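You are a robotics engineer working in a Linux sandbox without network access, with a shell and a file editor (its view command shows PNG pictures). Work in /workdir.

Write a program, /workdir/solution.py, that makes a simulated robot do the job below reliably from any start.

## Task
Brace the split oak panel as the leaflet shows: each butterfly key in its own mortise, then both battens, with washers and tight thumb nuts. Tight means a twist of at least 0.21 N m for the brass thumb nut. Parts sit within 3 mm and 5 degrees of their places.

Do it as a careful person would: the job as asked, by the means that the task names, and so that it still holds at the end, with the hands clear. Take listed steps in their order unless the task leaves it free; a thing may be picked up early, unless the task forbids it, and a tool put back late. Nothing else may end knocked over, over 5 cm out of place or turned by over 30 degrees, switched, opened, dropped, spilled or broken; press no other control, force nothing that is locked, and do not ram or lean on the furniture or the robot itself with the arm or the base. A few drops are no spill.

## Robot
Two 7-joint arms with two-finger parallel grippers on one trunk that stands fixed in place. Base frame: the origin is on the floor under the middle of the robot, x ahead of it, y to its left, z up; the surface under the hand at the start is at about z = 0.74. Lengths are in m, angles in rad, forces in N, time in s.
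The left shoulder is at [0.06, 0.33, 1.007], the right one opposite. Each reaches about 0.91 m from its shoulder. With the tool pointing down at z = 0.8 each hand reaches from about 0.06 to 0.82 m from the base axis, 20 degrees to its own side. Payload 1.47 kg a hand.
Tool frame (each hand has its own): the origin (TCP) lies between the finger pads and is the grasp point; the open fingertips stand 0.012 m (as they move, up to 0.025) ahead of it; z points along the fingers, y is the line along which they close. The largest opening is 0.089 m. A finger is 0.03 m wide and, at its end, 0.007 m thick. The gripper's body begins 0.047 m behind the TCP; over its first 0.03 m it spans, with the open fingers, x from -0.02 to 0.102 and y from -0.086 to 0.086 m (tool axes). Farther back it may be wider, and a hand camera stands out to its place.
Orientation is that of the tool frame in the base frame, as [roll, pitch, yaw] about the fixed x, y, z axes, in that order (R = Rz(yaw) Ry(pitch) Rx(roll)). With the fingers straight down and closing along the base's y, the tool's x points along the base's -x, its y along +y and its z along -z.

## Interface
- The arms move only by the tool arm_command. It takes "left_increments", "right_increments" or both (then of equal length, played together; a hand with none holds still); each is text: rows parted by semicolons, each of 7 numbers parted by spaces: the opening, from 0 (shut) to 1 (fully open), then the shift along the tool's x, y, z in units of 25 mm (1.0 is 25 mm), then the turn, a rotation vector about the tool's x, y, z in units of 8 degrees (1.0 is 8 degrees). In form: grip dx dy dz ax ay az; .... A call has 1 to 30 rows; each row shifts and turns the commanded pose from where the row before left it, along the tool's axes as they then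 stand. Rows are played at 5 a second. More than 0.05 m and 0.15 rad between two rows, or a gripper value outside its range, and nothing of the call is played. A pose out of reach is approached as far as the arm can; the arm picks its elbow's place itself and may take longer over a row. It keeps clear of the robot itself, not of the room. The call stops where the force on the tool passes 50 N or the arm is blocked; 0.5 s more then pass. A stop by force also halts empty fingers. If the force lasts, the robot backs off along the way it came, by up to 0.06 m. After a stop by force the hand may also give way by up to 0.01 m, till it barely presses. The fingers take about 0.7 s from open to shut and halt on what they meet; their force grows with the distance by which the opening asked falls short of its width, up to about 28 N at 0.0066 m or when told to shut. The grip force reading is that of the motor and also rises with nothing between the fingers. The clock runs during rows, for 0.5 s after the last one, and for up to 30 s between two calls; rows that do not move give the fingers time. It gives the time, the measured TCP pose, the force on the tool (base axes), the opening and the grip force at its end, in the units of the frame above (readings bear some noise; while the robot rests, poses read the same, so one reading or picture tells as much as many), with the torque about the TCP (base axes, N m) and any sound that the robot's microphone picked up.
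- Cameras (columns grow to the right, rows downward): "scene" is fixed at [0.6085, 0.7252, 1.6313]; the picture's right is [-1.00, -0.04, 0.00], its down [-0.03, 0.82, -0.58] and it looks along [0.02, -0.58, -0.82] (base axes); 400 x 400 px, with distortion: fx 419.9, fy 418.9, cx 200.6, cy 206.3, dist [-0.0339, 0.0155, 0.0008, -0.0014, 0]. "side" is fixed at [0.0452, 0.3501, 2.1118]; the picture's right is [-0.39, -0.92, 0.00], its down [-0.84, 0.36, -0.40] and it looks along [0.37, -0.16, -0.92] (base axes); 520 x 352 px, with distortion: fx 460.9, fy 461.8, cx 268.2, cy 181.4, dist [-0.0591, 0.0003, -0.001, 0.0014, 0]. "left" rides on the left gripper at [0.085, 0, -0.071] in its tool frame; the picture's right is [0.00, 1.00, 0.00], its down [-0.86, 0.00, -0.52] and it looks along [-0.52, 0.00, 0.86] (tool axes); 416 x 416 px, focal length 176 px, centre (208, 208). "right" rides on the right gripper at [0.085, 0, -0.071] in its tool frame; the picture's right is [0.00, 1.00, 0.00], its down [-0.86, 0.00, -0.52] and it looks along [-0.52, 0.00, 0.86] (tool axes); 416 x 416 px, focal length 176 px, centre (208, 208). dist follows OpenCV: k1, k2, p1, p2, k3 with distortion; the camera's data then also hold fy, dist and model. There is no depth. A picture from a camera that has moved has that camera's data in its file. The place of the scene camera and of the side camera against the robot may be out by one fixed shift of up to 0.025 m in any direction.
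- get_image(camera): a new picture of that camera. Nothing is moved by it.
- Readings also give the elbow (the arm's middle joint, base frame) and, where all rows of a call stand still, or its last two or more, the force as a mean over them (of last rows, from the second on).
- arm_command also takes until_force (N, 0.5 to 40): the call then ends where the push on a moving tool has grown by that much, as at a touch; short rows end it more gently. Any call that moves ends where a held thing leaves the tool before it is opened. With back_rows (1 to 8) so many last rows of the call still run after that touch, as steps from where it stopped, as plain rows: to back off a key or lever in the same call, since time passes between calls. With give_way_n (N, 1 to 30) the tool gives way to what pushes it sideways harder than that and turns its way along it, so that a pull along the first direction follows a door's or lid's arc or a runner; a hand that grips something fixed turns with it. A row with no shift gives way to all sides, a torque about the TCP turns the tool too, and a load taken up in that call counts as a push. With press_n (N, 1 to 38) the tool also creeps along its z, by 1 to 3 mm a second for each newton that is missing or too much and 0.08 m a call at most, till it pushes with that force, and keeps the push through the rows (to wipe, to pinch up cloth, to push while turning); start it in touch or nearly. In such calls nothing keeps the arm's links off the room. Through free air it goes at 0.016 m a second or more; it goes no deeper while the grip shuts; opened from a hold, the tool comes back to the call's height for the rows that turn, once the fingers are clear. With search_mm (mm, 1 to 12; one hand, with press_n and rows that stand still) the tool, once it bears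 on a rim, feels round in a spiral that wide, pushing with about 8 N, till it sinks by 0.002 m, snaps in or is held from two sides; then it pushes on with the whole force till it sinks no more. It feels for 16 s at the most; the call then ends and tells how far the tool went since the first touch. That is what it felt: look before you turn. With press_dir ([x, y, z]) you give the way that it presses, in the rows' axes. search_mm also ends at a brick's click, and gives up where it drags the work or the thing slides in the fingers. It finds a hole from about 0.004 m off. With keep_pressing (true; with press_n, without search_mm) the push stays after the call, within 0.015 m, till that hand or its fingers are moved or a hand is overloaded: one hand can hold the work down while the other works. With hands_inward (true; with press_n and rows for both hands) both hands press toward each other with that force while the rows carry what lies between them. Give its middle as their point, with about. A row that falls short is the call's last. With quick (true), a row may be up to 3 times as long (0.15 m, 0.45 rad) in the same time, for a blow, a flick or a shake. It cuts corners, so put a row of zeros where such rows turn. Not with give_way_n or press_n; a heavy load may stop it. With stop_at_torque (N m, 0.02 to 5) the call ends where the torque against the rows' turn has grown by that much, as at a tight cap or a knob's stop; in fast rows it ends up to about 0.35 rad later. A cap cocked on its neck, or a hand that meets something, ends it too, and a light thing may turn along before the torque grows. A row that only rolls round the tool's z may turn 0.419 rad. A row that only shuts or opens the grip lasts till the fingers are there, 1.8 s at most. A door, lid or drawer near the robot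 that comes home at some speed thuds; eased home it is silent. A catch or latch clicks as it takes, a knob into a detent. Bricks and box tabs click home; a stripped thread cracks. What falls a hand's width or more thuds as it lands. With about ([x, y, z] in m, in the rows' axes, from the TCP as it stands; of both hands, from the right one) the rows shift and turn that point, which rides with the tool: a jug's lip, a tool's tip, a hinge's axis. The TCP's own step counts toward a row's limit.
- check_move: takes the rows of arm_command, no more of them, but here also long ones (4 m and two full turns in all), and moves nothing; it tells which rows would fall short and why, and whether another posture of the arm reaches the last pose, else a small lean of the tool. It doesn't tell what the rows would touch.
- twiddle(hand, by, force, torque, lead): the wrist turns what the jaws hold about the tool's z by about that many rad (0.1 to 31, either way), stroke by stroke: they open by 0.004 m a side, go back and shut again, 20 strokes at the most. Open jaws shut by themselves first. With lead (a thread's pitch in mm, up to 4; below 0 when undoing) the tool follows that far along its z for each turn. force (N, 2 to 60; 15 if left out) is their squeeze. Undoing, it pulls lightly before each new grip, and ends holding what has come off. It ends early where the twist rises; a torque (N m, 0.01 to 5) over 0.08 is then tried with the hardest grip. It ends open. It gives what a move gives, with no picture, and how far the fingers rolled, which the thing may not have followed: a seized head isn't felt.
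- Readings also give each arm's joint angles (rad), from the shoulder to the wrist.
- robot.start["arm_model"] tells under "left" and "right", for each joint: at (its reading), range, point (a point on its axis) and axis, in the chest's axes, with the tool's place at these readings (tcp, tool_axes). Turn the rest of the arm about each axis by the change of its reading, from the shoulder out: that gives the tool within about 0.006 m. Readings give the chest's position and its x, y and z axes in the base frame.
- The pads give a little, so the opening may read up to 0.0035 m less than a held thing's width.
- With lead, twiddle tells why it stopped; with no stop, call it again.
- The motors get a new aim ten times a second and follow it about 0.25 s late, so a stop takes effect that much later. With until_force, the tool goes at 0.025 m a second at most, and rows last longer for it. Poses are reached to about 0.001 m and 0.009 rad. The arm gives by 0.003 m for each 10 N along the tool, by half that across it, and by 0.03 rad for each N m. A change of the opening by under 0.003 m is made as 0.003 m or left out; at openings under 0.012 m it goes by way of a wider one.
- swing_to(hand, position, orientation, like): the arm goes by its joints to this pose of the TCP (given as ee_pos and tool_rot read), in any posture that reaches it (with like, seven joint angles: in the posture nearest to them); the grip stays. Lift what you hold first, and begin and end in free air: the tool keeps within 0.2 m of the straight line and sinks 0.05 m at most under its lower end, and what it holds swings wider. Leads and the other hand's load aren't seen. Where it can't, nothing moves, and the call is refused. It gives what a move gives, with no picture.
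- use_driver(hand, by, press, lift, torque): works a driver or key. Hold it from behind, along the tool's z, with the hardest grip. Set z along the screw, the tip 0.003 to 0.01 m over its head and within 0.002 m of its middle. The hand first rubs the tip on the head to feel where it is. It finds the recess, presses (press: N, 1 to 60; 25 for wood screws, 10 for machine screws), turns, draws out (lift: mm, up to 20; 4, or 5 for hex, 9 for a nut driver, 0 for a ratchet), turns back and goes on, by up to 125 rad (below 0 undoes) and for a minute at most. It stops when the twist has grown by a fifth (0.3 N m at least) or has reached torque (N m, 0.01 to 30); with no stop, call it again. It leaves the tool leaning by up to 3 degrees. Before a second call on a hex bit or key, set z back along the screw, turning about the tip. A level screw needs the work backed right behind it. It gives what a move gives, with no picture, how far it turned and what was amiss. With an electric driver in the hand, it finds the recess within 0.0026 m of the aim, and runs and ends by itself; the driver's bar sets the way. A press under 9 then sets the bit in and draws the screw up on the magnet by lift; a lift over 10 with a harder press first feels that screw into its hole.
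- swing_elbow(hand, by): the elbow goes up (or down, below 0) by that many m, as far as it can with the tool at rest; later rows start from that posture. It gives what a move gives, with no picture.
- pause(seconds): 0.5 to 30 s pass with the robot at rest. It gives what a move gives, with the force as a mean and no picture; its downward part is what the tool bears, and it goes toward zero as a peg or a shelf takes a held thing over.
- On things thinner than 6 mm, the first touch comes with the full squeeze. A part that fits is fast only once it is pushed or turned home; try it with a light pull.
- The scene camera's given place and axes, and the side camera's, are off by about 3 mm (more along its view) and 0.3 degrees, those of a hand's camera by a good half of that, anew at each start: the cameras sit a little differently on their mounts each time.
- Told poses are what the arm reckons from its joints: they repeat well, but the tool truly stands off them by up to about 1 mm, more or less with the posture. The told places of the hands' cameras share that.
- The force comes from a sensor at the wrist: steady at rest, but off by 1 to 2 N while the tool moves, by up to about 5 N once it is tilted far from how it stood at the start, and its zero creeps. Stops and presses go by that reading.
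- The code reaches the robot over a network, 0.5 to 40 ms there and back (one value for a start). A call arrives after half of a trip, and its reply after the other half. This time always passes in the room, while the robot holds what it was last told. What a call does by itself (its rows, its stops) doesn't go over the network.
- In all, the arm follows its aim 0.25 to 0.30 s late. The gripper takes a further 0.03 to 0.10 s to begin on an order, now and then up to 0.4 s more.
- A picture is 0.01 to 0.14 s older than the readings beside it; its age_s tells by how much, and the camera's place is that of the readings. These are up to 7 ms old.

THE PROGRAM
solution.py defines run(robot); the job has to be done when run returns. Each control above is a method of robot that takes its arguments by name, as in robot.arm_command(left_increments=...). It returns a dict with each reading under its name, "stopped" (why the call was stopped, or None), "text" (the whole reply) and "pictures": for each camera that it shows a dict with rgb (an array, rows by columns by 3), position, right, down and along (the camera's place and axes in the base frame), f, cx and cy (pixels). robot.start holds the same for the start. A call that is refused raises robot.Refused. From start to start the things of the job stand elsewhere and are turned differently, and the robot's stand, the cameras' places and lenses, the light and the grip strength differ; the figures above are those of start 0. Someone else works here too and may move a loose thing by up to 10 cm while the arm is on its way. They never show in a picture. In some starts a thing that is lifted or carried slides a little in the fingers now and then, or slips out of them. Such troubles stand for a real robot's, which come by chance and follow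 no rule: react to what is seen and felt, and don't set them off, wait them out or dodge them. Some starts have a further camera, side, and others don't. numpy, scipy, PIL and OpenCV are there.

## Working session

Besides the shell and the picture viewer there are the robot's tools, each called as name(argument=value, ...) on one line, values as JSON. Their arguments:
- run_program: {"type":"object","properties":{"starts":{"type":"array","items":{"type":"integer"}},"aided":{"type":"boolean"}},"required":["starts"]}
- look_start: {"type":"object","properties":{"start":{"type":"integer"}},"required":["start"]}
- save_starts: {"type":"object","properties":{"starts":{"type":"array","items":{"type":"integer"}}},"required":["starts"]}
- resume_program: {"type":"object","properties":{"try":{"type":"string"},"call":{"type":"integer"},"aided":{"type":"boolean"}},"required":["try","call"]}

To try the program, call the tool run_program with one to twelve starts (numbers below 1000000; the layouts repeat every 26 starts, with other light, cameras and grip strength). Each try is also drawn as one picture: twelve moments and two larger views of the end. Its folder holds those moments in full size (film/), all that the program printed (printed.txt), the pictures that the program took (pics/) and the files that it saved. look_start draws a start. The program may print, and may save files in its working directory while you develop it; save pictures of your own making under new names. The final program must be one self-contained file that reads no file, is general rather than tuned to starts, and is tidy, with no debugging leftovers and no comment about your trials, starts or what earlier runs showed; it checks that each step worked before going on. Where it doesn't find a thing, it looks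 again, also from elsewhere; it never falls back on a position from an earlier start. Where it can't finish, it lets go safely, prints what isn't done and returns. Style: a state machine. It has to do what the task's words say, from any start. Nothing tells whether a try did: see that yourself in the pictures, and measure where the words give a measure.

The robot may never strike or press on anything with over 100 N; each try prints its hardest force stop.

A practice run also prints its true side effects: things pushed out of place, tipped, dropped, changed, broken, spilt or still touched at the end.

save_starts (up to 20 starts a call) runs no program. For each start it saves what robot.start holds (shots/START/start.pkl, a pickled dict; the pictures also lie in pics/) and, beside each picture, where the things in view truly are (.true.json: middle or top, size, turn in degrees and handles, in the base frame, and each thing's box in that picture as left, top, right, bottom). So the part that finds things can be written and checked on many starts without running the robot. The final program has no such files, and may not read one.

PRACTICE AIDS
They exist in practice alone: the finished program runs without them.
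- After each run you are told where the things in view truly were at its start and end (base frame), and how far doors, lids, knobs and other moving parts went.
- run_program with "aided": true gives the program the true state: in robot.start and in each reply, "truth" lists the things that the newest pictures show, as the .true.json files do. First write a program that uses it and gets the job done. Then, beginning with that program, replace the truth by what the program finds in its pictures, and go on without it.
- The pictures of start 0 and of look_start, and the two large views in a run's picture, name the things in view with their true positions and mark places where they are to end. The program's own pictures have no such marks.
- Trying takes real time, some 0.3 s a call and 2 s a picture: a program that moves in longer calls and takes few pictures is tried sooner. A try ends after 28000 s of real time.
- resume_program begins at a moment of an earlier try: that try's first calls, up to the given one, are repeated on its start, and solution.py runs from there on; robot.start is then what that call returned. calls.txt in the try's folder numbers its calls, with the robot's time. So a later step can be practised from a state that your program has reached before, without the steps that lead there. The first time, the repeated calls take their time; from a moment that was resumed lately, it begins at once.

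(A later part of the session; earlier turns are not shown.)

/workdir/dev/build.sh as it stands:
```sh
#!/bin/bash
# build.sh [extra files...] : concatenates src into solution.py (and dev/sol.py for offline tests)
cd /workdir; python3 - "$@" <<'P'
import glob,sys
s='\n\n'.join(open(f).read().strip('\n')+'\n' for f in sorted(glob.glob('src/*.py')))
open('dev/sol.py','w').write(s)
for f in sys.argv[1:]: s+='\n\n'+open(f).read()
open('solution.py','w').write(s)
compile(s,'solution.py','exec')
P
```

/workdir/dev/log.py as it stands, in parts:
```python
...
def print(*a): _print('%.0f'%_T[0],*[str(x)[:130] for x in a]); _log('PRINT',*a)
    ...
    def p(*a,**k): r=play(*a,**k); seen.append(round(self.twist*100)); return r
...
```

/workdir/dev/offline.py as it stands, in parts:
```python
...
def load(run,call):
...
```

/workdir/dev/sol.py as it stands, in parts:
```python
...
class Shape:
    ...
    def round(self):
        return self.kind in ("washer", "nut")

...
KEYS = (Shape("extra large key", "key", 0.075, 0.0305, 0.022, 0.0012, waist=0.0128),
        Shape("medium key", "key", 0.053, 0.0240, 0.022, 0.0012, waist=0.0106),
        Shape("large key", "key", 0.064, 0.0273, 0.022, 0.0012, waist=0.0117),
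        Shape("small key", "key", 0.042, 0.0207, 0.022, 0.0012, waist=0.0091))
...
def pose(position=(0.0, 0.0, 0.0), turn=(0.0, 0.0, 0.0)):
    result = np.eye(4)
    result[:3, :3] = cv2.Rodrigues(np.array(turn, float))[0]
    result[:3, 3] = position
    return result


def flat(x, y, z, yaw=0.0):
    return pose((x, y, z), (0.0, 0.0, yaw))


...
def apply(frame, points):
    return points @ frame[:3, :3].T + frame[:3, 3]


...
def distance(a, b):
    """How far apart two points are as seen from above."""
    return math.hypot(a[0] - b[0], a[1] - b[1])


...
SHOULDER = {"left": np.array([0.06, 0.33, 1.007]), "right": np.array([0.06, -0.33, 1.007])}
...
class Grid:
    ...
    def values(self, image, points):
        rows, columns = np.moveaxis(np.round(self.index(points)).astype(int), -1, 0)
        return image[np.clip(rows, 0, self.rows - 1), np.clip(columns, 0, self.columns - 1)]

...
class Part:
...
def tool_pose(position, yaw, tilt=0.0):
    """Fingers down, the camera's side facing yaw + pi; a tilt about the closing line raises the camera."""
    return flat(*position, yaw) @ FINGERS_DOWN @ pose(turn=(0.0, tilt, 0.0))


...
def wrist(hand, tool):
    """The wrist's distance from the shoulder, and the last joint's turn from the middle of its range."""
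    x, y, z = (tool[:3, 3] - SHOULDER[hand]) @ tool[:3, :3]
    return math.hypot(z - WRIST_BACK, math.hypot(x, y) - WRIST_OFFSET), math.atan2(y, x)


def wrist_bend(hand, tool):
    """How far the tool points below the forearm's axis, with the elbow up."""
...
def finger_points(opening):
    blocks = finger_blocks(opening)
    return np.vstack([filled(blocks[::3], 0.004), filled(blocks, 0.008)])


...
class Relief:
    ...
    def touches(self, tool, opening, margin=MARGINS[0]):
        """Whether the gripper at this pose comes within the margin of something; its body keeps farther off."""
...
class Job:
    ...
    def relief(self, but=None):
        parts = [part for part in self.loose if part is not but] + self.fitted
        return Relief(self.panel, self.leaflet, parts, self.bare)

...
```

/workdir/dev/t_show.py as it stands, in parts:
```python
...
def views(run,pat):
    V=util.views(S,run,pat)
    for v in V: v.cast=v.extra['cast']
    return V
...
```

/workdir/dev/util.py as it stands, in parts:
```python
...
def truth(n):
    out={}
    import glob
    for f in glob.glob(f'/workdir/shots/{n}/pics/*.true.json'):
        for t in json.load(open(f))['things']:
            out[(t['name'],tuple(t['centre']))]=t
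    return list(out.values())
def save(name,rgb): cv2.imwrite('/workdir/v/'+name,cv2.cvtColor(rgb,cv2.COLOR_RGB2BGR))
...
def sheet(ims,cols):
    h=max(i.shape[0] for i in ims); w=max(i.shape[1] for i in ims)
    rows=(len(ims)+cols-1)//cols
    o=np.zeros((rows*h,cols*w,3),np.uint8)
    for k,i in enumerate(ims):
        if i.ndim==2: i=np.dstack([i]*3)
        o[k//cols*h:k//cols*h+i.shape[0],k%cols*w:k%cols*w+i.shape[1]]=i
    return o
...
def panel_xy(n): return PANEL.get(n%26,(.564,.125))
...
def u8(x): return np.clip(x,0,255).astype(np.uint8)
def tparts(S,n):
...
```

```bash
cd /workdir; ls runs/028_start131 runs/028_start139 | head -40; cat dev/offline.py dev/t_show.py dev/util.py dev/log.py dev/lg; cat dev/t_credit.py
```

```text
runs/028_start131:
calls.txt
film
film.png
log.txt
pics
printed.txt
s_0044_choose.pkl.gz
s_0073_choose.pkl.gz
s_0099_choose.pkl.gz
s_0110_recover.pkl.gz
s_0112_choose.pkl.gz
s_0127_choose.pkl.gz
s_0155_choose.pkl.gz
s_0164_set_down.pkl.gz
s_0168_choose.pkl.gz
s_0191_choose.pkl.gz
s_0213_choose.pkl.gz
s_0238_choose.pkl.gz
s_0264_choose.pkl.gz
s_0290_choose.pkl.gz
s_0320_choose.pkl.gz
s_0344_choose.pkl.gz
s_0391_choose.pkl.gz
s_0405_thread.pkl.gz
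s_0481_recover.pkl.gz
s_0483_choose.pkl.gz
s_0497_thread.pkl.gz
s_0576_recover.pkl.gz
s_0578_choose.pkl.gz
s_0592_thread.pkl.gz
s_0668_recover.pkl.gz
s_0670_choose.pkl.gz
s_0684_thread.pkl.gz
s_0758_recover.pkl.gz
s_0760_choose.pkl.gz
s_0774_thread.pkl.gz
s_0852_recover.pkl.gz
s_0854_choose.pkl.gz
s_0868_thread.pkl.gz
import sys,glob,gzip,pickle,types; sys.path.insert(0,'/workdir/dev')
import numpy as np, cv2, sol as S
np.set_printoptions(precision=3,suppress=True,linewidth=200)
def load(run,call):
    f=sorted(glob.glob(f'/workdir/runs/{run}/s_{call:04d}_*.pkl.gz'))[0]; D=pickle.load(gzip.open(f,'rb'))
    shapes={s.name:s for s in (*S.KEYS,S.BATTEN,S.WASHER,S.NUT)}
    P=lambda p: p and S.Part(shapes[p[0]],p[1],0.9,p[2])
    J=S.Job(types.SimpleNamespace(start=D['readings']))
    J.panel,J.leaflet,J.bare=D['panel'],D['leaflet'],cv2.imdecode(D['bare'],0).astype(np.float32)/255
    J.loose=[P(p) for p in D['loose']]; J.strangers=[P(p) for p in D['strangers']]
    J.palette=S.Palette(); J.palette.counts={k:v.astype(np.float32) for k,v in D['palette'].items()}
    J.last_seen,J.leads,J.failed_grips,J.fit_tries=D['last_seen'],D['leads'],D['failed'],D['fit_tries']
    for p,d in zip(J.places,D['done']): p.done=d
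    for n,(m,h,w,g,c) in D['hands'].items(): H=J.hands[n]; H.mount,H.held,H.held_width,H.grip,H.cast=m,P(h),w,g,c
    J.hand=J.hands[D['hand']]; J.part=P(D['part']); J.place=next((p for p in J.places if p.name==D['place']),None)
    return J
from offline import *
import util
def views(run,pat):
    V=util.views(S,run,pat)
    for v in V: v.cast=v.extra['cast']
    return V
if __name__=='__main__':
    run,call=sys.argv[1],int(sys.argv[2]); J=load(run,call); ims=[]
    V=[views(run,'%03d_*'%int(n))[0] for n in sys.argv[3:]]
    place=next(p for p in J.places if p.name==V[0].extra['place']); part=S.Part(place.shape,V[0].extra['panel']@place.seat)
    sil=S.Silhouettes(V,part.shape,J.palette)
    for v,c in zip(V,sil.chances):
        u,w=np.round(v.project(part.frame[None,:3,3])[0]).astype(int); r=60
        crop=lambda im: util.up(np.pad(im,((r,r),(r,r))+((0,0),)*(im.ndim-2))[w:w+2*r,u:u+2*r],3)
        ims+=[util.u8(v.rgb)[28:388,28:388],util.u8(crop(v.rgb)),util.u8(crop(c*255*(0.5+0.5*v.clear)))]
        print(v.file,S.Silhouettes([v],part.shape,J.palette).rate(part.frame[None],0.002))
    util.save('show.png',util.sheet(ims,3))
import pickle, json, numpy as np, cv2
def start(n): return pickle.load(open(f'/workdir/shots/{n}/start.pkl','rb'))
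def truth(n):
    out={}
    import glob
    for f in glob.glob(f'/workdir/shots/{n}/pics/*.true.json'):
        for t in json.load(open(f))['things']:
            out[(t['name'],tuple(t['centre']))]=t
    return list(out.values())
def save(name,rgb): cv2.imwrite('/workdir/v/'+name,cv2.cvtColor(rgb,cv2.COLOR_RGB2BGR))
def up(im,k): return cv2.resize(im,None,fx=k,fy=k,interpolation=cv2.INTER_CUBIC)
def sheet(ims,cols):
    h=max(i.shape[0] for i in ims); w=max(i.shape[1] for i in ims)
    rows=(len(ims)+cols-1)//cols
    o=np.zeros((rows*h,cols*w,3),np.uint8)
    for k,i in enumerate(ims):
        if i.ndim==2: i=np.dstack([i]*3)
        o[k//cols*h:k//cols*h+i.shape[0],k%cols*w:k%cols*w+i.shape[1]]=i
    return o
import glob
def pics(run,pat='*'):
    return [pickle.load(open(f,'rb')) for f in sorted(glob.glob(f'/workdir/runs/{run}*/pic_{pat}.pkl'))]
def proj(p,X):
    d=np.asarray(X,float)-p['position']
    z=d@p['along']; x=d@p['right']/z; y=d@p['down']/z
    if 'dist' in p:
        k1,k2,p1,p2,k3=p['dist']; r2=x*x+y*y; k=1+k1*r2+k2*r2*r2+k3*r2**3
        x,y=x*k+2*p1*x*y+p2*(r2+2*x*x), y*k+p1*(r2+2*y*y)+2*p2*x*y
    return np.stack([p['cx']-.5+p['f']*x,p['cy']-.5+p.get('fy',p['f'])*y],-1)
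def ortho(p,x0,x1,y0,y1,z,res):
    xs=np.arange(x0,x1,res); ys=np.arange(y0,y1,res)
    X=np.stack(np.meshgrid(xs,ys,[z],indexing='ij'),-1)[:,:,0]
    uv=proj(p,X).astype(np.float32)
    return cv2.remap(p['rgb'],uv[...,0],uv[...,1],cv2.INTER_CUBIC)
def mkview(S,p,h=None,L=None):
    L=L or p['last']; h=h or p.get('cam','left')
    T=np.eye(4); T[:3,:3]=S.Rotation.from_euler('xyz',L[h+'_tool_rot']).as_matrix(); T[:3,3]=L[h+'_ee_pos']
    return S.View(p,T,L[h+'_grip_width'])
PANEL={0:(.614,.125),1:(.564,.075),3:(.564,.175),10:(.564,.175),12:(.564,.175),6:(.564,.225),11:(.564,.225),13:(.564,.225),4:(.564,.025),5:(.564,.025),7:(.564,.025),14:(.564,.025),25:(.564,.025)}
def panel_xy(n): return PANEL.get(n%26,(.564,.125))
def views(S,run,pat='*'):
    out=[]
    for f in sorted(glob.glob(f'/workdir/runs/{run}/v_{pat}.pkl')):
        p=pickle.load(open(f,'rb'))
        v=S.View(dict(rgb=cv2.imdecode(p['png'],1),f=p['f'],cx=p['cx'],cy=p['cy']),p['tool'],p['opening'],p['mount'])
        v.hand=p['hand']; v.t=p['t']; v.truth=p['truth']; v.file=f.split('/')[-1]; v.extra=p
        out.append(v)
    return out
def u8(x): return np.clip(x,0,255).astype(np.uint8)
def tparts(S,n):
    import math
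    names={'extra large butterfly key':S.KEYS[0],'medium butterfly key':S.KEYS[1],'large butterfly key':S.KEYS[2],'small butterfly key':S.KEYS[3],'pale batten':S.BATTEN,'thick white washer':S.WASHER,'brass thumb nut':S.NUT}
    out=[]
    for t in (truth(n%26) if isinstance(n,int) else n):
        if t['name'] in names:
            c=t['centre']; sh=names[t['name']]
            if any(s is sh and np.hypot(*(f[:2,3]-c[:2]))<.004 for s,f in out): continue
            out.append((sh,S.flat(c[0],c[1],c[2]-sh.height/2,math.radians(t['yaw']+90))))
    return out
import pickle as _pickle, sys as _sys, re as _re, time as _time
np.set_printoptions(precision=1,suppress=True,linewidth=200)
_count=[0]; _L=open('log.txt','w'); _T=[0.0]; _N=[0]; _JOB=[None]; _SEEN={}
def _log(*a): _L.write('%6.1f #%d '%(_T[0],_N[0])+' '.join(str(x) for x in a)+'\n'); _L.flush()
_print=print
def print(*a): _print('%.0f'%_T[0],*[str(x)[:130] for x in a]); _log('PRINT',*a)
def _six(A,B):
    d=np.linalg.inv(A)@B; return np.r_[d[:3,3],Rotation.from_matrix(d[:3,:3]).as_rotvec()]*1000
def _state():
    f=_sys._getframe(1)
    while f and f.f_code.co_name.upper() not in State.__members__: f=f.f_back
    return f.f_code.co_name if f else 'x'
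_look=Hand.look
def _logged_look(self):
    v=_look(self)
    tag=_state()+('D' if _sys._getframe(1).f_code.co_name=='look_from' else '')
    J=_JOB[0]
    _pickle.dump(dict(png=cv2.imencode('.png',v.rgb.astype(np.uint8))[1],f=v.focal,cx=208.,cy=208.,tool=v.tool,opening=v.opening,mount=v.mount,cast=v.cast,hand=self.name,t=self.readings['t'],truth=self.readings.get('truth'),
        panel=J and J.panel,leaflet=J and J.leaflet,held=self.held and (self.held.shape.name,self.held.frame),place=J and J.place and J.place.name,done=J and [p.name for p in J.places if p.done],part=J and J.part and (J.part.shape.name,J.part.frame)),open('v_%03d_%s_%s.pkl'%(_count[0],self.name[0],tag),'wb'))
    _log('  look',_count[0],tag); v.number=_count[0]; _count[0]+=1
    return v
Hand.look=_logged_look
_call=Hand.call
def _logged_call(self,control,**k):
    j0=self.read('joint angles'); p0=self.tool; t0=self.readings['t']
    r=_call(self,control,**k); _N[0]+=1; _T[0]=self.readings['t']
    if control.startswith('swing'): _log('    SWING',self.name[0],control,np.round(j0,2).tolist(),'->',np.round(self.read('joint angles'),2).tolist(),'tool moved',_six(p0,self.tool)[:3],r['stopped'],'%.1fs'%(_T[0]-t0)); return r
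    if control!='get_image':
        opt={a:b for a,b in k.items() if 'increments' not in a and a not in('press_dir','hand')}
        if control=='arm_command' and _sys._getframe(2).f_code.co_name=='go' and _sys._getframe(2).f_locals.get('_') is not None: _log('    RETRY go from',p0[:3,3]*1000,'to',self.tool[:3,3]*1000,'goal',_sys._getframe(2).f_locals['goals'][-1][:3,3]*1000)
        short=_re.findall(r'fell short[^\n]*|[^\n]*(?:first touch|sound|rolled|search)[^\n]*',r['text'])
        if opt or r['stopped'] or short or _sys._getframe(2).f_code.co_name=='open_to':
            _log('   ',self.name[0],control[:7],opt,'pos',self.tool[:3,3]*1000,'w %.1f'%(self.opening*1000),'F',self.read('ft_force'),'Tz %.3f'%self.read('wrist_torque')[2],'yaw %.3f'%yaw_and_lean(self.tool)[0],'j7 %.2f'%self.turn,'STOP '+r['stopped'][:70] if r['stopped'] else '',[s[:160] for s in short] or '')
    return r
Hand.call=_logged_call
_fit_pose=fit_pose
def fit_pose(views,edges,frame,*a,**k):
    r=_fit_pose(views,edges,frame,*a,**k); n=_sys._getframe(1).f_code.co_name
    if n!='search': _log('  fit',n,_six(frame,r.frame),'match %.2f seen %.2f'%(r.match,r.seen))
    return r
def _parts(tr): return [(t['name'].split()[-1][:3]+t['name'][0],*[round(c*1000) for c in t['centre']],t['yaw'],t.get('tilt')) for t in tr or [] if any(k in t['name'] for k in('key','batten','washer','thumb'))]
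def _near(J,kind,at):
    return sorted([p for p in _parts(J.hand.readings.get('truth')) if p[0][:3]==kind[:3]],key=lambda p:np.linalg.norm(p[1:3]-np.array(at[:2])*1000))[:1]
def _pd(p): return '%s %s tilt %.0f yaw %.0f sc %.2f'%(p.shape.name,apply(p.frame,p.shape.middle)*1000,np.degrees(p.tilt),np.degrees(heading(p.frame)),p.score)
_search=Silhouettes.search
def _logged_search(self,spot,relief):
    p=_search(self,spot,relief); _log('  found',_pd(p),'truth',_near(_JOB[0],p.shape.kind,p.position)); return p
Silhouettes.search=_logged_search
_shows=Job.shows
def _logged_shows(self,views,part):
    r=_shows(self,views,part); _log('  shows %.2f'%r,part.shape.name,apply(part.frame,part.shape.middle)*1000,'truth',_near(self,part.shape.kind,part.position)); return r
Job.shows=_logged_shows
def _dump(J,name):
    P=lambda p: p and (p.shape.name,p.frame,p.inspected)
    _pickle.dump(dict(state=name,panel=J.panel,leaflet=J.leaflet,bare=cv2.imencode('.png',(J.bare*255).astype(np.uint8))[1],loose=[P(p) for p in J.loose],strangers=[P(p) for p in J.strangers],done=[p.done for p in J.places],hand=J.hand and J.hand.name,
        palette=J.palette and {k:v.astype(np.uint16) for k,v in J.palette.counts.items()},last_seen=J.last_seen,leads=J.leads,failed=J.failed_grips,fit_tries=J.fit_tries,
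        hands={n:(h.mount,P(h.held),h.held_width,h.grip,h.cast) for n,h in J.hands.items()},part=P(J.part),place=J.place and J.place.name,readings={k:v for k,v in J.hands['left'].readings.items() if k.startswith(('left_','right_'))}),__import__('gzip').open('s_%04d_%s.pkl.gz'%(_N[0],name),'wb',1))
def _gd(g,part):
    yaw,lean=yaw_and_lean(g.tool); l=lean@g.tool[:3,:3]; h=g.hold.squared(part,g.tool); p=apply(h,np.array(g.hold.point))
    ax=(part.frame[:3,:3]@g.hold.axis)@g.tool[:3,:3]
    return f'{g.hand[0]} w{g.hold.width*1000:.0f} t{l[1]:.2f} r{l[0]:.2f} skew{np.arccos(min(ax[1],1)):.2f} u{p[0]*1000:.0f} d{(fingertip(g.hold.width)-p[2])*1000:.1f} o{(g.opening-g.hold.width)*1000:.0f} c{g.cost:.2f} {g.place.name if g.place else "STAGE"}'
def _wrap(name):
    f=getattr(Job,name)
    def g(self,*a,**k):
        _JOB[0]=self; c0=_time.process_time()
        if name in('recover','thread','choose','set_down'): _dump(self,name)
        _log(name.upper(),self.hand and self.hand.name,self.place.name if name in('fit','tighten','check') else '')
        try: r=f(self,*a,**k)
        finally:
            if name=='pick' and self.grip: _log('  grip',_pd(self.part),_gd(self.grip,self.part))
        if name=='survey': _log('  loose',[(p.shape.name[:7],*np.round(p.position,3).tolist(),round(float(p.score),2)) for p in self.loose],'strangers',[(p.shape.name[:7],*np.round(p.position,3).tolist(),round(float(p.score),2)) for p in self.strangers])
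        if name=='calibrate': _log('  panel',self.panel[:3,3]*1000)
        if name=='search': _log('  leads',np.array(self.leads)*1000 if not self.leads else [(l*1000).round().tolist() for l in self.leads])
        if _time.process_time()-c0>8: _log('  CPU %.0f'%(_time.process_time()-c0))
        return r
    setattr(Job,name,g)
for _s in State:
    if _s is not State.DONE: _wrap(_s.name.lower())
_sighting=Job.sighting
def _logged_sighting(self,view,part):
    r=_sighting(self,view,part); _log('  sight',part.shape.name,r and ('%.2f'%r.score,(r.position-part.position)*1000)); return r
Job.sighting=_logged_sighting
_settle=Hand.settle
def _logged_settle(self,goal,**k):
    _settle(self,goal,**k); _log('  settled',(self.tool[:3,3]-goal[:3,3])*1000,_six(goal,self.tool)[3:],'goal',goal[:3,3]*1000)
Hand.settle=_logged_settle
_go=Hand.go
def _logged_go(self,*goals,**k):
    try: _go(self,*goals,**k)
    except Setback:
        _log('  MISS',self.name,'at',self.tool[:3,3]*1000,'goal',goals[-1][:3,3]*1000,'miss %.3f %.2f'%self.miss(goals[-1]),'span %.3f turn %.2f'%wrist(self.name,goals[-1]),self.read('joint angles').round(2).tolist(),'|',' '.join(l for l in self.readings['text'].split('\n') if not _re.match(r'(left|right|chest|t:)',l))[:300]); raise
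Hand.go=_logged_go
_tw=Hand.twist_up_to
def _logged_tw(self,twist):
    seen=[]; play=self.play
    def p(*a,**k): r=play(*a,**k); seen.append(round(self.twist*100)); return r
    self.play=p
    try: r=_tw(self,twist)
    finally: del self.play
    _log('  PROOF',r,'%.3f'%twist,seen); return r
Hand.twist_up_to=_logged_tw
_plan_landing=Job.plan_landing
def _logged_landing(self,lean):
    r=_plan_landing(self,lean); _log('  landing lean',np.round(lean,2).tolist(),r is not None and _pd(Part(self.hand.held.shape,r))); return r
Job.plan_landing=_logged_landing
#!/bin/bash
# lg RUN [FROM TO]: compact log
f=$(ls -d /workdir/runs/$1* | head -1)/log.txt
if [ -z "$2" ]; then grep -E "PRINT|  grip |  found|landing|CPU|leads" $f | cut -c1-190
else awk -v a=$2 -v b=$3 '$1>=a && $1<=b' $f | grep -v "  look " | cut -c1-${4:-210}; fi
from t_cross import *
def work3(run):
    n=int(run.split('start')[1]); f=sorted(glob.glob(f'/workdir/runs/{run}/s_*choose*'))[0]; J=load(run,int(os.path.basename(f)[2:6]))
    V=[J.table_only(v) for v in views(run,'*surveyD')]; T=util.tparts(S,n); out=[]
    for shapes,cell in S.FAMILIES:
        for p in S.match(V,shapes,S.Grid.around(J.panel[:2,3]+[.03,0],.39,.48,cell)):
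            true=any(s is p.shape and S.distance(f[:3,3],p.position)<.008 for s,f in T)
            out.append((p.shape.kind,true,round(J.credit(p),2),run,p.position.round(2).tolist()))
    return out
def work4(c):
    run,n,z,ok=c; v=views(run,'%03d_*'%n)[0]; name,F=v.extra['held']
    if name!='batten': return None
    J=S.Job.__new__(S.Job); J.hand=types.SimpleNamespace(held=S.Part(S.BATTEN,F))
    try: J.measure_hold(v); return run,n,round(S.bore_error(v,v.tool@J.hand.held.frame)*1000)
    except S.Setback: return run,n,99
if __name__=='__main__':
    cv2.setNumThreads(1)
    R=[os.path.basename(d) for r in sys.argv[1:] for d in sorted(glob.glob(f'/workdir/runs/{r}*')) if glob.glob(d+'/v_*surveyD.pkl')]
    with mp.Pool(2) as P:
        O=[x for o in P.map(work3,R) for x in o]
        B=[o for o in P.map(work4,[c for r in R for c in cases(r)]) if o]
    for k in('key','batten','washer','nut'): print(k,'true',sorted(o[2] for o in O if o[0]==k and o[1])[:6],'false',sorted(o[2:] for o in O if o[0]==k and not o[1])[-3:])
    print(sorted(B,key=lambda o:-o[2])[:12])
```

```bash
cd /workdir/dev; dev=1; ./build.sh dev/log.py >/dev/null 2>&1 || (cd ..; dev/build.sh dev/log.py); cat > t_sv.py <<'E'
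from t_show import *
import sys
run=sys.argv[1]; pat=sys.argv[2]
V=views(run,pat)
if len(sys.argv)>3: V=V[int(sys.argv[3]):int(sys.argv[4])]
print([v.file for v in V])
util.save('show.png',util.sheet([util.u8(v.rgb) for v in V],3))
E
python3 t_sv.py 028_start131 '*surveyD'; grep -n "loose" ../runs/028_start131/log.txt | head -2 | cut -c1-900
```

```text
['v_008_l_surveyD.pkl', 'v_009_l_surveyD.pkl', 'v_010_l_surveyD.pkl', 'v_011_l_surveyD.pkl', 'v_012_l_surveyD.pkl', 'v_013_l_surveyD.pkl', 'v_014_r_surveyD.pkl', 'v_015_r_surveyD.pkl', 'v_016_r_surveyD.pkl']
32:  75.3 #44   loose [('washer', 0.719, 0.071, 0.91), ('washer', 0.709, 0.027, 0.91), ('washer', 0.703, -0.241, 0.9), ('washer', 0.705, 0.391, 0.9), ('thumb n', 0.775, -0.193, 0.91), ('batten', 0.578, -0.168, 0.87), ('thumb n', 0.725, 0.319, 0.86), ('thumb n', 0.399, -0.201, 0.88), ('batten', 0.587, 0.297, 0.88), ('small k', 0.383, -0.067, 0.82), ('medium ', 0.595, 0.371, 0.77), ('extra l', 0.717, -0.053, 0.82), ('large k', 0.425, 0.325, 0.71)] strangers [('washer', 0.419, 0.431, 0.64), ('thumb n', 0.383, -0.337, 0.6), ('washer', 0.563, -0.341, 0.62), ('thumb n', 0.503, -0.337, 0.85), ('thumb n', 0.443, -0.337, 0.83)]
```

View /workdir/v/show.png

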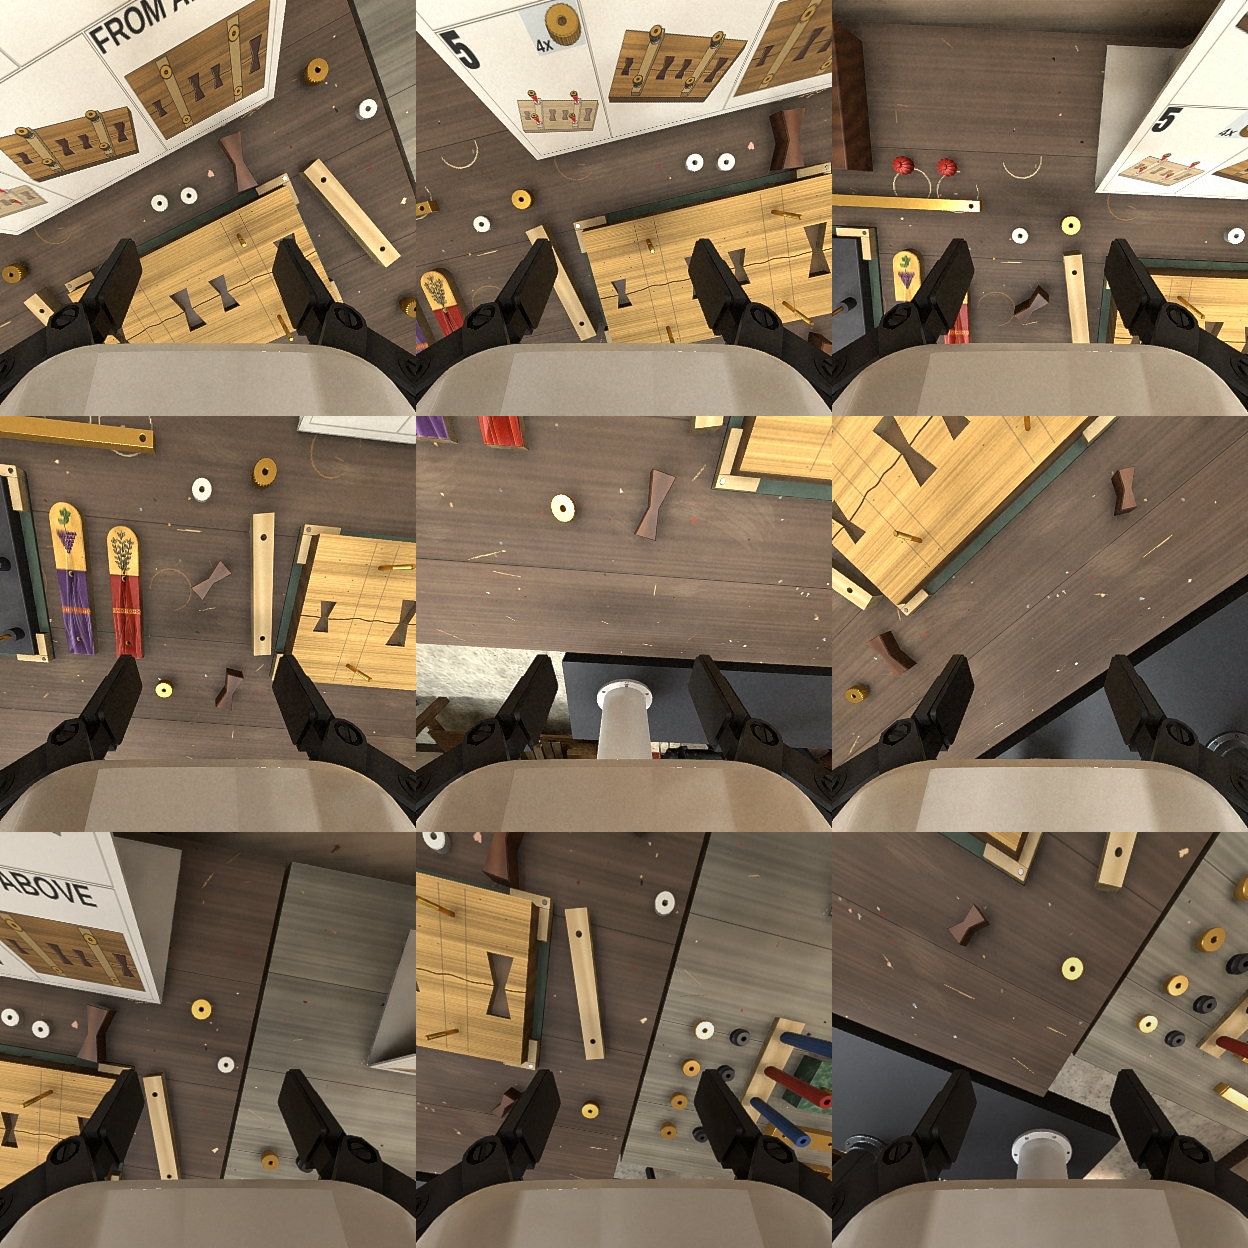

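```bash
cd /workdir/dev; ./lg 028_start139 | head -40; ls ../runs/028_start139/v_* | sed -n 9,60p | xargs -n1 basename | tr '\n' ' '; cat ../runs/028_start139/printed.txt | head -20
```

```text
  91.6 #52   grip extra large key [ 359.5 -122.   751. ] tilt 0 yaw 106 sc 0.83 r w75 t0.00 r0.00 skew0.00 u-0 d2.0 o14 c0.05 extra large key
 130.2 #82   grip small key [403.  131.5 751. ] tilt 0 yaw 51 sc 0.85 l w42 t0.00 r0.00 skew0.00 u0 d2.0 o18 c0.07 small key
 161.8 #107   grip large key [551.  465.5 751. ] tilt 0 yaw 174 sc 0.73 l w64 t0.00 r0.00 skew0.00 u-0 d2.0 o18 c0.09 large key
 188.7 #125   grip medium key [880.5 414.  751. ] tilt 0 yaw 122 sc 0.81 l w53 t0.70 r0.00 skew0.25 u-7 d9.6 o22 c2.74 STAGE
 188.7 #125 PRINT pick: the medium key does not lie as it did
 195.2 #131   leads [[907.0, 665.0], [844.0, 665.0], [934.0, 422.0]]
 195.2 #131   leads [[907.0, 665.0], [844.0, 665.0], [934.0, 422.0]]
 208.6 #138 PRINT inspect: the left hand did not get where it was sent (stopped in row 15 (left hand): the arm was blocked (hand on something outside); the commanded pose is now the measured
 210.5 #140   leads [[844.0, 665.0], [934.0, 422.0]]
 231.7 #153   found medium key [797.8 685.4 752. ] tilt 90 yaw -89 sc 0.13 truth []
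 231.7 #153   found medium key [871.6 669.5 766.5] tilt 90 yaw 49 sc 0.11 truth []
 231.7 #153   leads [[934.0, 422.0]]
 256.2 #164   found medium key [933.  423.9 751. ] tilt 0 yaw -65 sc 0.61 truth []
 256.2 #164 PRINT drag: there is no way to get at the medium key
 265.2 #169   leads [[914.0, 675.0], [824.0, 675.0], [932.0, 426.0]]
 265.2 #169   leads [[914.0, 675.0], [824.0, 675.0], [932.0, 426.0]]
 274.1 #173 PRINT inspect: the left hand did not get where it was sent (stopped in row 2 (left hand): the arm was blocked (hand on something outside); the commanded pose is now the measured 
 276.0 #175   leads [[824.0, 675.0], [932.0, 426.0]]
 299.4 #188   found medium key [798.4 685.5 752. ] tilt 90 yaw -90 sc 0.17 truth []
 299.4 #188   found medium key [815.3 668.1 752. ] tilt 90 yaw -2 sc 0.14 truth []
 299.4 #188   leads [[932.0, 426.0]]
 323.6 #199   found medium key [932.8 423.9 751. ] tilt 0 yaw 115 sc 0.64 truth []
 323.6 #199 PRINT drag: there is no way to get at the medium key
 335.3 #207   leads [[917.0, 675.0], [860.0, 675.0], [935.0, 420.0]]
 335.3 #207   leads [[917.0, 675.0], [860.0, 675.0], [935.0, 420.0]]
 344.1 #211 PRINT inspect: the left hand did not get where it was sent (stopped in row 2 (left hand): the arm was blocked (hand on something outside); the commanded pose is now the measured 
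 345.9 #213   leads [[860.0, 675.0], [935.0, 420.0]]
 357.7 #219 PRINT inspect: the left hand did not get where it was sent (stopped in row 6 (left hand): the force on the tool passed its limit at 50 N (the readings are from after the stop); t
 359.5 #221   leads [[935.0, 420.0]]
 382.1 #232   found medium key [932.4 423.5 751. ] tilt 0 yaw -65 sc 0.63 truth []
 382.1 #232 PRINT drag: there is no way to get at the medium key
 390.2 #236   leads [[883.0, 674.0], [934.0, 422.0], [796.0, 548.0]]
 390.2 #236   leads [[883.0, 674.0], [934.0, 422.0], [796.0, 548.0]]
 405.4 #243 PRINT inspect: the left hand did not get where it was sent (stopped in row 15 (left hand): the arm was blocked (hand on something outside); the commanded pose is now the measured
 409.1 #247 PRINT recover: the left hand did not get where it was sent (out of reach)
 411.9 #250   leads [[934.0, 422.0], [796.0, 548.0]]
 439.0 #263   found medium key [932.8 423.2 751. ] tilt 0 yaw 115 sc 0.61 truth []
 439.0 #263 PRINT drag: there is no way to get at the medium key
 447.2 #267   leads [[911.0, 674.0], [860.0, 674.0], [935.0, 419.0]]
 447.2 #267   leads [[911.0, 674.0], [860.0, 674.0], [935.0, 419.0]]
v_008_l_surveyD.pkl v_009_l_surveyD.pkl v_010_l_surveyD.pkl v_011_l_surveyD.pkl v_012_l_surveyD.pkl v_013_l_surveyD.pkl v_014_r_surveyD.pkl v_015_r_surveyD.pkl v_016_r_surveyD.pkl v_017_r_pickD.pkl v_018_r_pick.pkl v_019_r_fit.pkl v_020_r_fit.pkl v_021_r_check.pkl v_022_r_checkD.pkl v_023_l_pickD.pkl v_024_l_pick.pkl v_025_l_fit.pkl v_026_l_fit.pkl v_027_l_check.pkl v_028_l_checkD.pkl v_029_l_pickD.pkl v_030_l_pick.pkl v_031_l_fit.pkl v_032_l_fit.pkl v_033_l_check.pkl v_034_l_checkD.pkl v_035_l_pickD.pkl v_036_l_pick.pkl v_037_l_searchD.pkl v_038_l_searchD.pkl v_039_l_inspectD.pkl v_040_l_inspectD.pkl v_041_l_inspectD.pkl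 v_042_l_inspectD.pkl v_043_l_inspectD.pkl v_044_l_inspectD.pkl v_045_l_inspectD.pkl v_046_l_inspectD.pkl v_047_l_inspectD.pkl v_048_l_inspectD.pkl v_049_l_inspectD.pkl v_050_l_searchD.pkl v_051_l_searchD.pkl v_052_l_inspectD.pkl v_053_l_inspectD.pkl v_054_l_inspectD.pkl v_055_l_inspectD.pkl v_056_l_inspectD.pkl v_057_l_inspectD.pkl v_058_l_inspectD.pkl v_059_l_inspectD.pkl 189 pick: the medium key does not lie as it did
209 inspect: the left hand did not get where it was sent (stopped in row 15 (left hand): the arm was blocked (hand on something outsid
256 drag: there is no way to get at the medium key
274 inspect: the left hand did not get where it was sent (stopped in row 2 (left hand): the arm was blocked (hand on something outside
324 drag: there is no way to get at the medium key
344 inspect: the left hand did not get where it was sent (stopped in row 2 (left hand): the arm was blocked (hand on something outside
358 inspect: the left hand did not get where it was sent (stopped in row 6 (left hand): the force on the tool passed its limit at 50 N
382 drag: there is no way to get at the medium key
405 inspect: the left hand did not get where it was sent (stopped in row 15 (left hand): the arm was blocked (hand on something outsid
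409 recover: the left hand did not get where it was sent (out of reach)
439 drag: there is no way to get at the medium key
456 inspect: the left hand did not get where it was sent (stopped in row 2 (left hand): the arm was blocked (hand on something outside
479 inspect: the left hand did not get where it was sent (stopped in row 9 (left hand): the force on the tool passed its limit at 56 N
502 drag: there is no way to get at the medium key
527 inspect: the left hand did not get where it was sent (stopped in row 15 (left hand): the arm was blocked (hand on something outsid
554 drag: there is no way to get at the medium key
570 inspect: the left hand did not get where it was sent (stopped in row 2 (left hand): the arm was blocked (hand on something outside
583 inspect: the left hand did not get where it was sent (stopped in row 2 (left hand): the arm was blocked (hand on something outside
609 drag: there is no way to get at the medium key
635 inspect: the left hand did not get where it was sent (stopped in row 2 (left hand): the force on the tool passed its limit at 154 
```

```bash
cd /workdir/dev; python3 - <<'E'
import util, numpy as np
T=util.truth(9)
for t in T: print(t['name'],t['centre'],t.get('size'),t.get('yaw'))
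E
```

```text
small butterfly key [0.402, 0.132, 0.751] [0.021, 0.042, 0.022] 142.0
large butterfly key [0.551, 0.465, 0.751] [0.027, 0.064, 0.022] -95.0
medium butterfly key [0.881, 0.413, 0.751] [0.024, 0.053, 0.022] 32.0
extra large butterfly key [0.359, -0.122, 0.751] [0.03, 0.075, 0.022] 16.0
pale batten [0.341, 0.313, 0.749] [0.026, 0.19, 0.018] -67.0
pale batten [0.588, -0.086, 0.749] [0.026, 0.19, 0.018] -86.0
thick white washer [0.704, 0.171, 0.744] [0.024, 0.024, 0.008] 158.0
thick white washer [0.718, 0.377, 0.744] [0.024, 0.024, 0.008] -109.0
thick white washer [0.578, -0.163, 0.744] [0.024, 0.024, 0.008] -117.0
thick white washer [0.706, 0.109, 0.744] [0.024, 0.024, 0.008] -91.0
brass thumb nut [0.609, 0.354, 0.748] [0.028, 0.028, 0.016] 60.0
brass thumb nut [0.479, 0.477, 0.748] [0.028, 0.028, 0.016] -83.0
brass thumb nut [0.718, 0.233, 0.748] [0.028, 0.028, 0.016] 25.0
brass thumb nut [0.39, -0.001, 0.748] [0.028, 0.028, 0.016] -94.0
split oak panel [0.564, 0.125, 0.776] [0.34, 0.2, 0.064] -90.0
gilt capital [0.384, -0.288, 0.748] [0.027, 0.027, 0.016] -90.0
```

```bash
cd /workdir/dev; python3 - <<'E'
from t_show import *
V=[views('028_start139','%03d_*'%n)[0] for n in (10,37,38,45,46,47)]
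util.save('show.png',util.sheet([util.u8(v.rgb) for v in V],3))
J=load('028_start139',164)
print(J.leaflet, J.panel[:3,3])
print([(p.shape.name,p.position) for p in J.loose])
im=cv2.cvtColor(util.u8(J.bare*255),cv2.COLOR_GRAY2RGB)[::-1,::-1]
util.save('bare.png',np.ascontiguousarray(im))
E
ls ../runs/028_start139/s_01*
```

```text
[[ 1.    -0.017  0.     0.76 ]
 [ 0.017  1.     0.     0.099]
 [ 0.     0.     1.     0.74 ]
 [ 0.     0.     0.     1.   ]] [0.564 0.125 0.77 ]
[('washer', array([0.704, 0.172])), ('washer', array([0.706, 0.11 ])), ('washer', array([0.718, 0.378])), ('washer', array([ 0.578, -0.162])), ('thumb nut', array([0.608, 0.354])), ('thumb nut', array([ 0.39, -0.  ])), ('thumb nut', array([0.718, 0.234])), ('thumb nut', array([0.48 , 0.478])), ('batten', array([0.339, 0.312])), ('batten', array([ 0.588, -0.087]))]
../runs/028_start139/s_0121_choose.pkl.gz
../runs/028_start139/s_0125_recover.pkl.gz
../runs/028_start139/s_0127_choose.pkl.gz
../runs/028_start139/s_0138_recover.pkl.gz
../runs/028_start139/s_0140_choose.pkl.gz
../runs/028_start139/s_0164_choose.pkl.gz
../runs/028_start139/s_0164_recover.pkl.gz
../runs/028_start139/s_0173_recover.pkl.gz
../runs/028_start139/s_0175_choose.pkl.gz
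../runs/028_start139/s_0199_choose.pkl.gz
../runs/028_start139/s_0199_recover.pkl.gz
```

View /workdir/v/show.png

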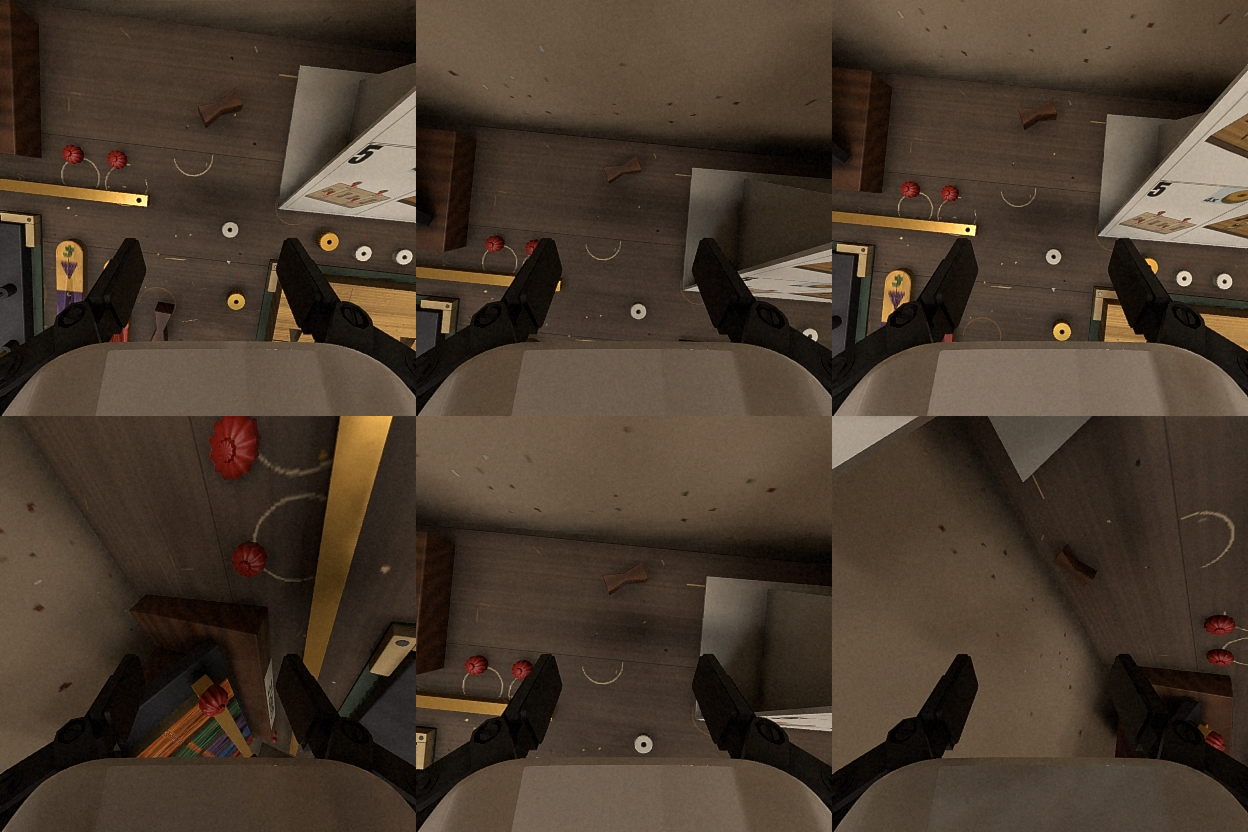

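View /workdir/v/bare.png

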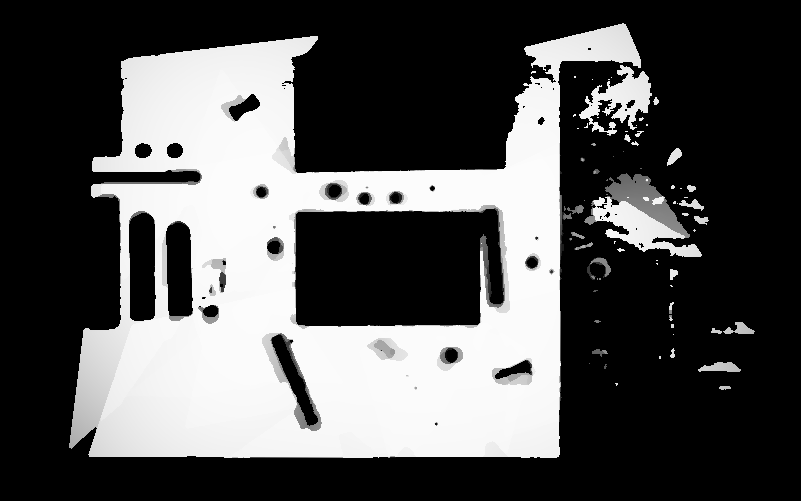

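```bash
cd /workdir/dev; cat > t_far.py <<'E'
from t_show import *
import math
from itertools import product
# how far parts start from the nearest shoulder, per layout
rows=[]
for n in range(26):
    for s,f in util.tparts(S,n):
        d=min(S.distance(f[:3,3],sh) for sh in S.SHOULDER.values())
        rows.append((round(d,3),n,s.name,f[:2,3].round(3).tolist(),np.round(f[:2,3]-util.panel_xy(n),3).tolist()))
for r in sorted(rows,reverse=True)[:14]: print(r)
print('y range rel panel',min(r[4][1] for r in rows),max(r[4][1] for r in rows))
J=load('028_start139',164); rel=J.relief()
part=S.Part(S.KEYS[1],S.flat(.933,.424,.74,math.radians(115)),.6,True)
top=S.apply(part.frame,np.array([0,0,.022]))
for tilt in (0.6,0.8,0.9,1.0,1.1,1.2):
    out=[]
    for yaw in np.radians(np.arange(150,230,15)):
        tool=S.tool_pose((0,0,0),yaw,tilt); tips=S.apply(tool,S.finger_points(0.0))
        tool=S.pose(top-tips[tips[:,2]<tips[:,2].min()+1e-4].mean(axis=0))@tool
        out.append('%.3f%s b%.2f'%(S.wrist('left',tool)[0],'T' if rel.touches(tool,0.0) else ' ',S.wrist_bend('left',tool)))
    print(tilt,out)
E
python3 t_far.py; grep -h "  found" ../runs/02[178]*/log.txt | awk '{for(i=1;i<=NF;i++) if($i=="sc") print $4,$5,$(i+1)}' | sort -k3 -n | awk '{printf "%s:%s ",substr($1,1,3),$3} END{print ""}' | cut -c1-2500
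```

```text
(0.825, 9, 'medium key', [0.881, 0.413], [0.317, 0.288])
(0.824, 19, 'thumb nut', [0.871, 0.473], [0.307, 0.348])
(0.818, 21, 'extra large key', [0.858, -0.151], [0.294, -0.276])
(0.817, 12, 'small key', [0.836, -0.076], [0.272, -0.251])
(0.816, 13, 'washer', [0.848, 0.54], [0.284, 0.315])
(0.808, 4, 'thumb nut', [0.867, 0.281], [0.303, 0.256])
(0.796, 12, 'washer', [0.848, 0.441], [0.284, 0.266])
(0.791, 16, 'washer', [0.832, -0.156], [0.268, -0.281])
(0.785, 8, 'small key', [0.828, -0.168], [0.264, -0.293])
(0.781, 15, 'washer', [0.823, -0.161], [0.259, -0.286])
(0.78, 3, 'thumb nut', [0.809, -0.113], [0.245, -0.288])
(0.771, 15, 'thumb nut', [0.827, 0.411], [0.263, 0.286])
(0.769, 3, 'washer', [0.811, 0.494], [0.247, 0.319])
(0.768, 8, 'medium key', [0.817, 0.461], [0.253, 0.336])
y range rel panel -0.342 0.362
0.6 ['0.701T b0.74', '0.685T b0.70', '0.678T b0.67', '0.678T b0.67', '0.687T b0.70', '0.705T b0.75']
0.8 ['0.677T b0.51', '0.657T b0.44', '0.649T b0.40', '0.650T b0.40', '0.660T b0.45', '0.681T b0.52']
0.9 ['0.668T b0.39', '0.648T b0.25', '0.640T b0.11', '0.641T b0.12', '0.650T b0.32', '0.673T b0.41']
1.0 ['0.660T b0.27', '0.640  b0.04', '0.635  b-0.07', '0.635  b-0.06', '0.643T b0.08', '0.666T b0.29']
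1.1 ['0.655  b0.16', '0.636  b-0.12', '0.633  b-0.22', '0.633  b-0.21', '0.638T b-0.08', '0.661T b0.18']
1.2 ['0.652  b0.05', '0.633  b-0.25', '0.634  b-0.34', '0.633  b-0.33', '0.634T b-0.22', '0.658T b0.07']
med:0.10 med:0.10 med:0.10 med:0.11 med:0.13 med:0.14 med:0.14 sma:0.14 med:0.15 med:0.16 ext:0.17 med:0.17 med:0.17 sma:0.17 med:0.18 sma:0.18 thu:0.18 thu:0.18 med:0.19 sma:0.19 sma:0.19 med:0.20 sma:0.21 sma:0.21 lar:0.22 lar:0.22 sma:0.22 sma:0.22 ext:0.23 med:0.25 lar:0.27 sma:0.27 sma:0.27 thu:0.27 thu:0.28 thu:0.28 thu:0.28 sma:0.29 thu:0.29 thu:0.29 thu:0.29 thu:0.29 thu:0.29 ext:0.30 thu:0.30 thu:0.30 thu:0.30 thu:0.31 thu:0.31 thu:0.31 thu:0.31 thu:0.31 thu:0.31 thu:0.31 thu:0.32 thu:0.32 sma:0.33 med:0.34 thu:0.34 thu:0.34 thu:0.36 bat:0.38 bat:0.41 bat:0.42 lar:0.42 lar:0.42 thu:0.45 thu:0.45 bat:0.47 med:0.47 bat:0.48 thu:0.48 bat:0.50 bat:0.50 thu:0.50 med:0.51 ext:0.52 med:0.52 bat:0.53 bat:0.54 bat:0.54 bat:0.54 bat:0.54 bat:0.54 bat:0.54 was:0.54 thu:0.57 was:0.57 was:0.58 was:0.58 lar:0.59 thu:0.59 lar:0.60 thu:0.60 ext:0.61 ext:0.61 med:0.61 med:0.61 med:0.61 med:0.61 thu:0.61 thu:0.62 med:0.63 med:0.63 med:0.63 was:0.63 med:0.64 med:0.64 med:0.64 med:0.64 thu:0.64 thu:0.64 thu:0.64 sma:0.65 thu:0.65 was:0.65 thu:0.66 thu:0.66 thu:0.66 was:0.66 med:0.67 thu:0.67 thu:0.68 thu:0.69 
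```

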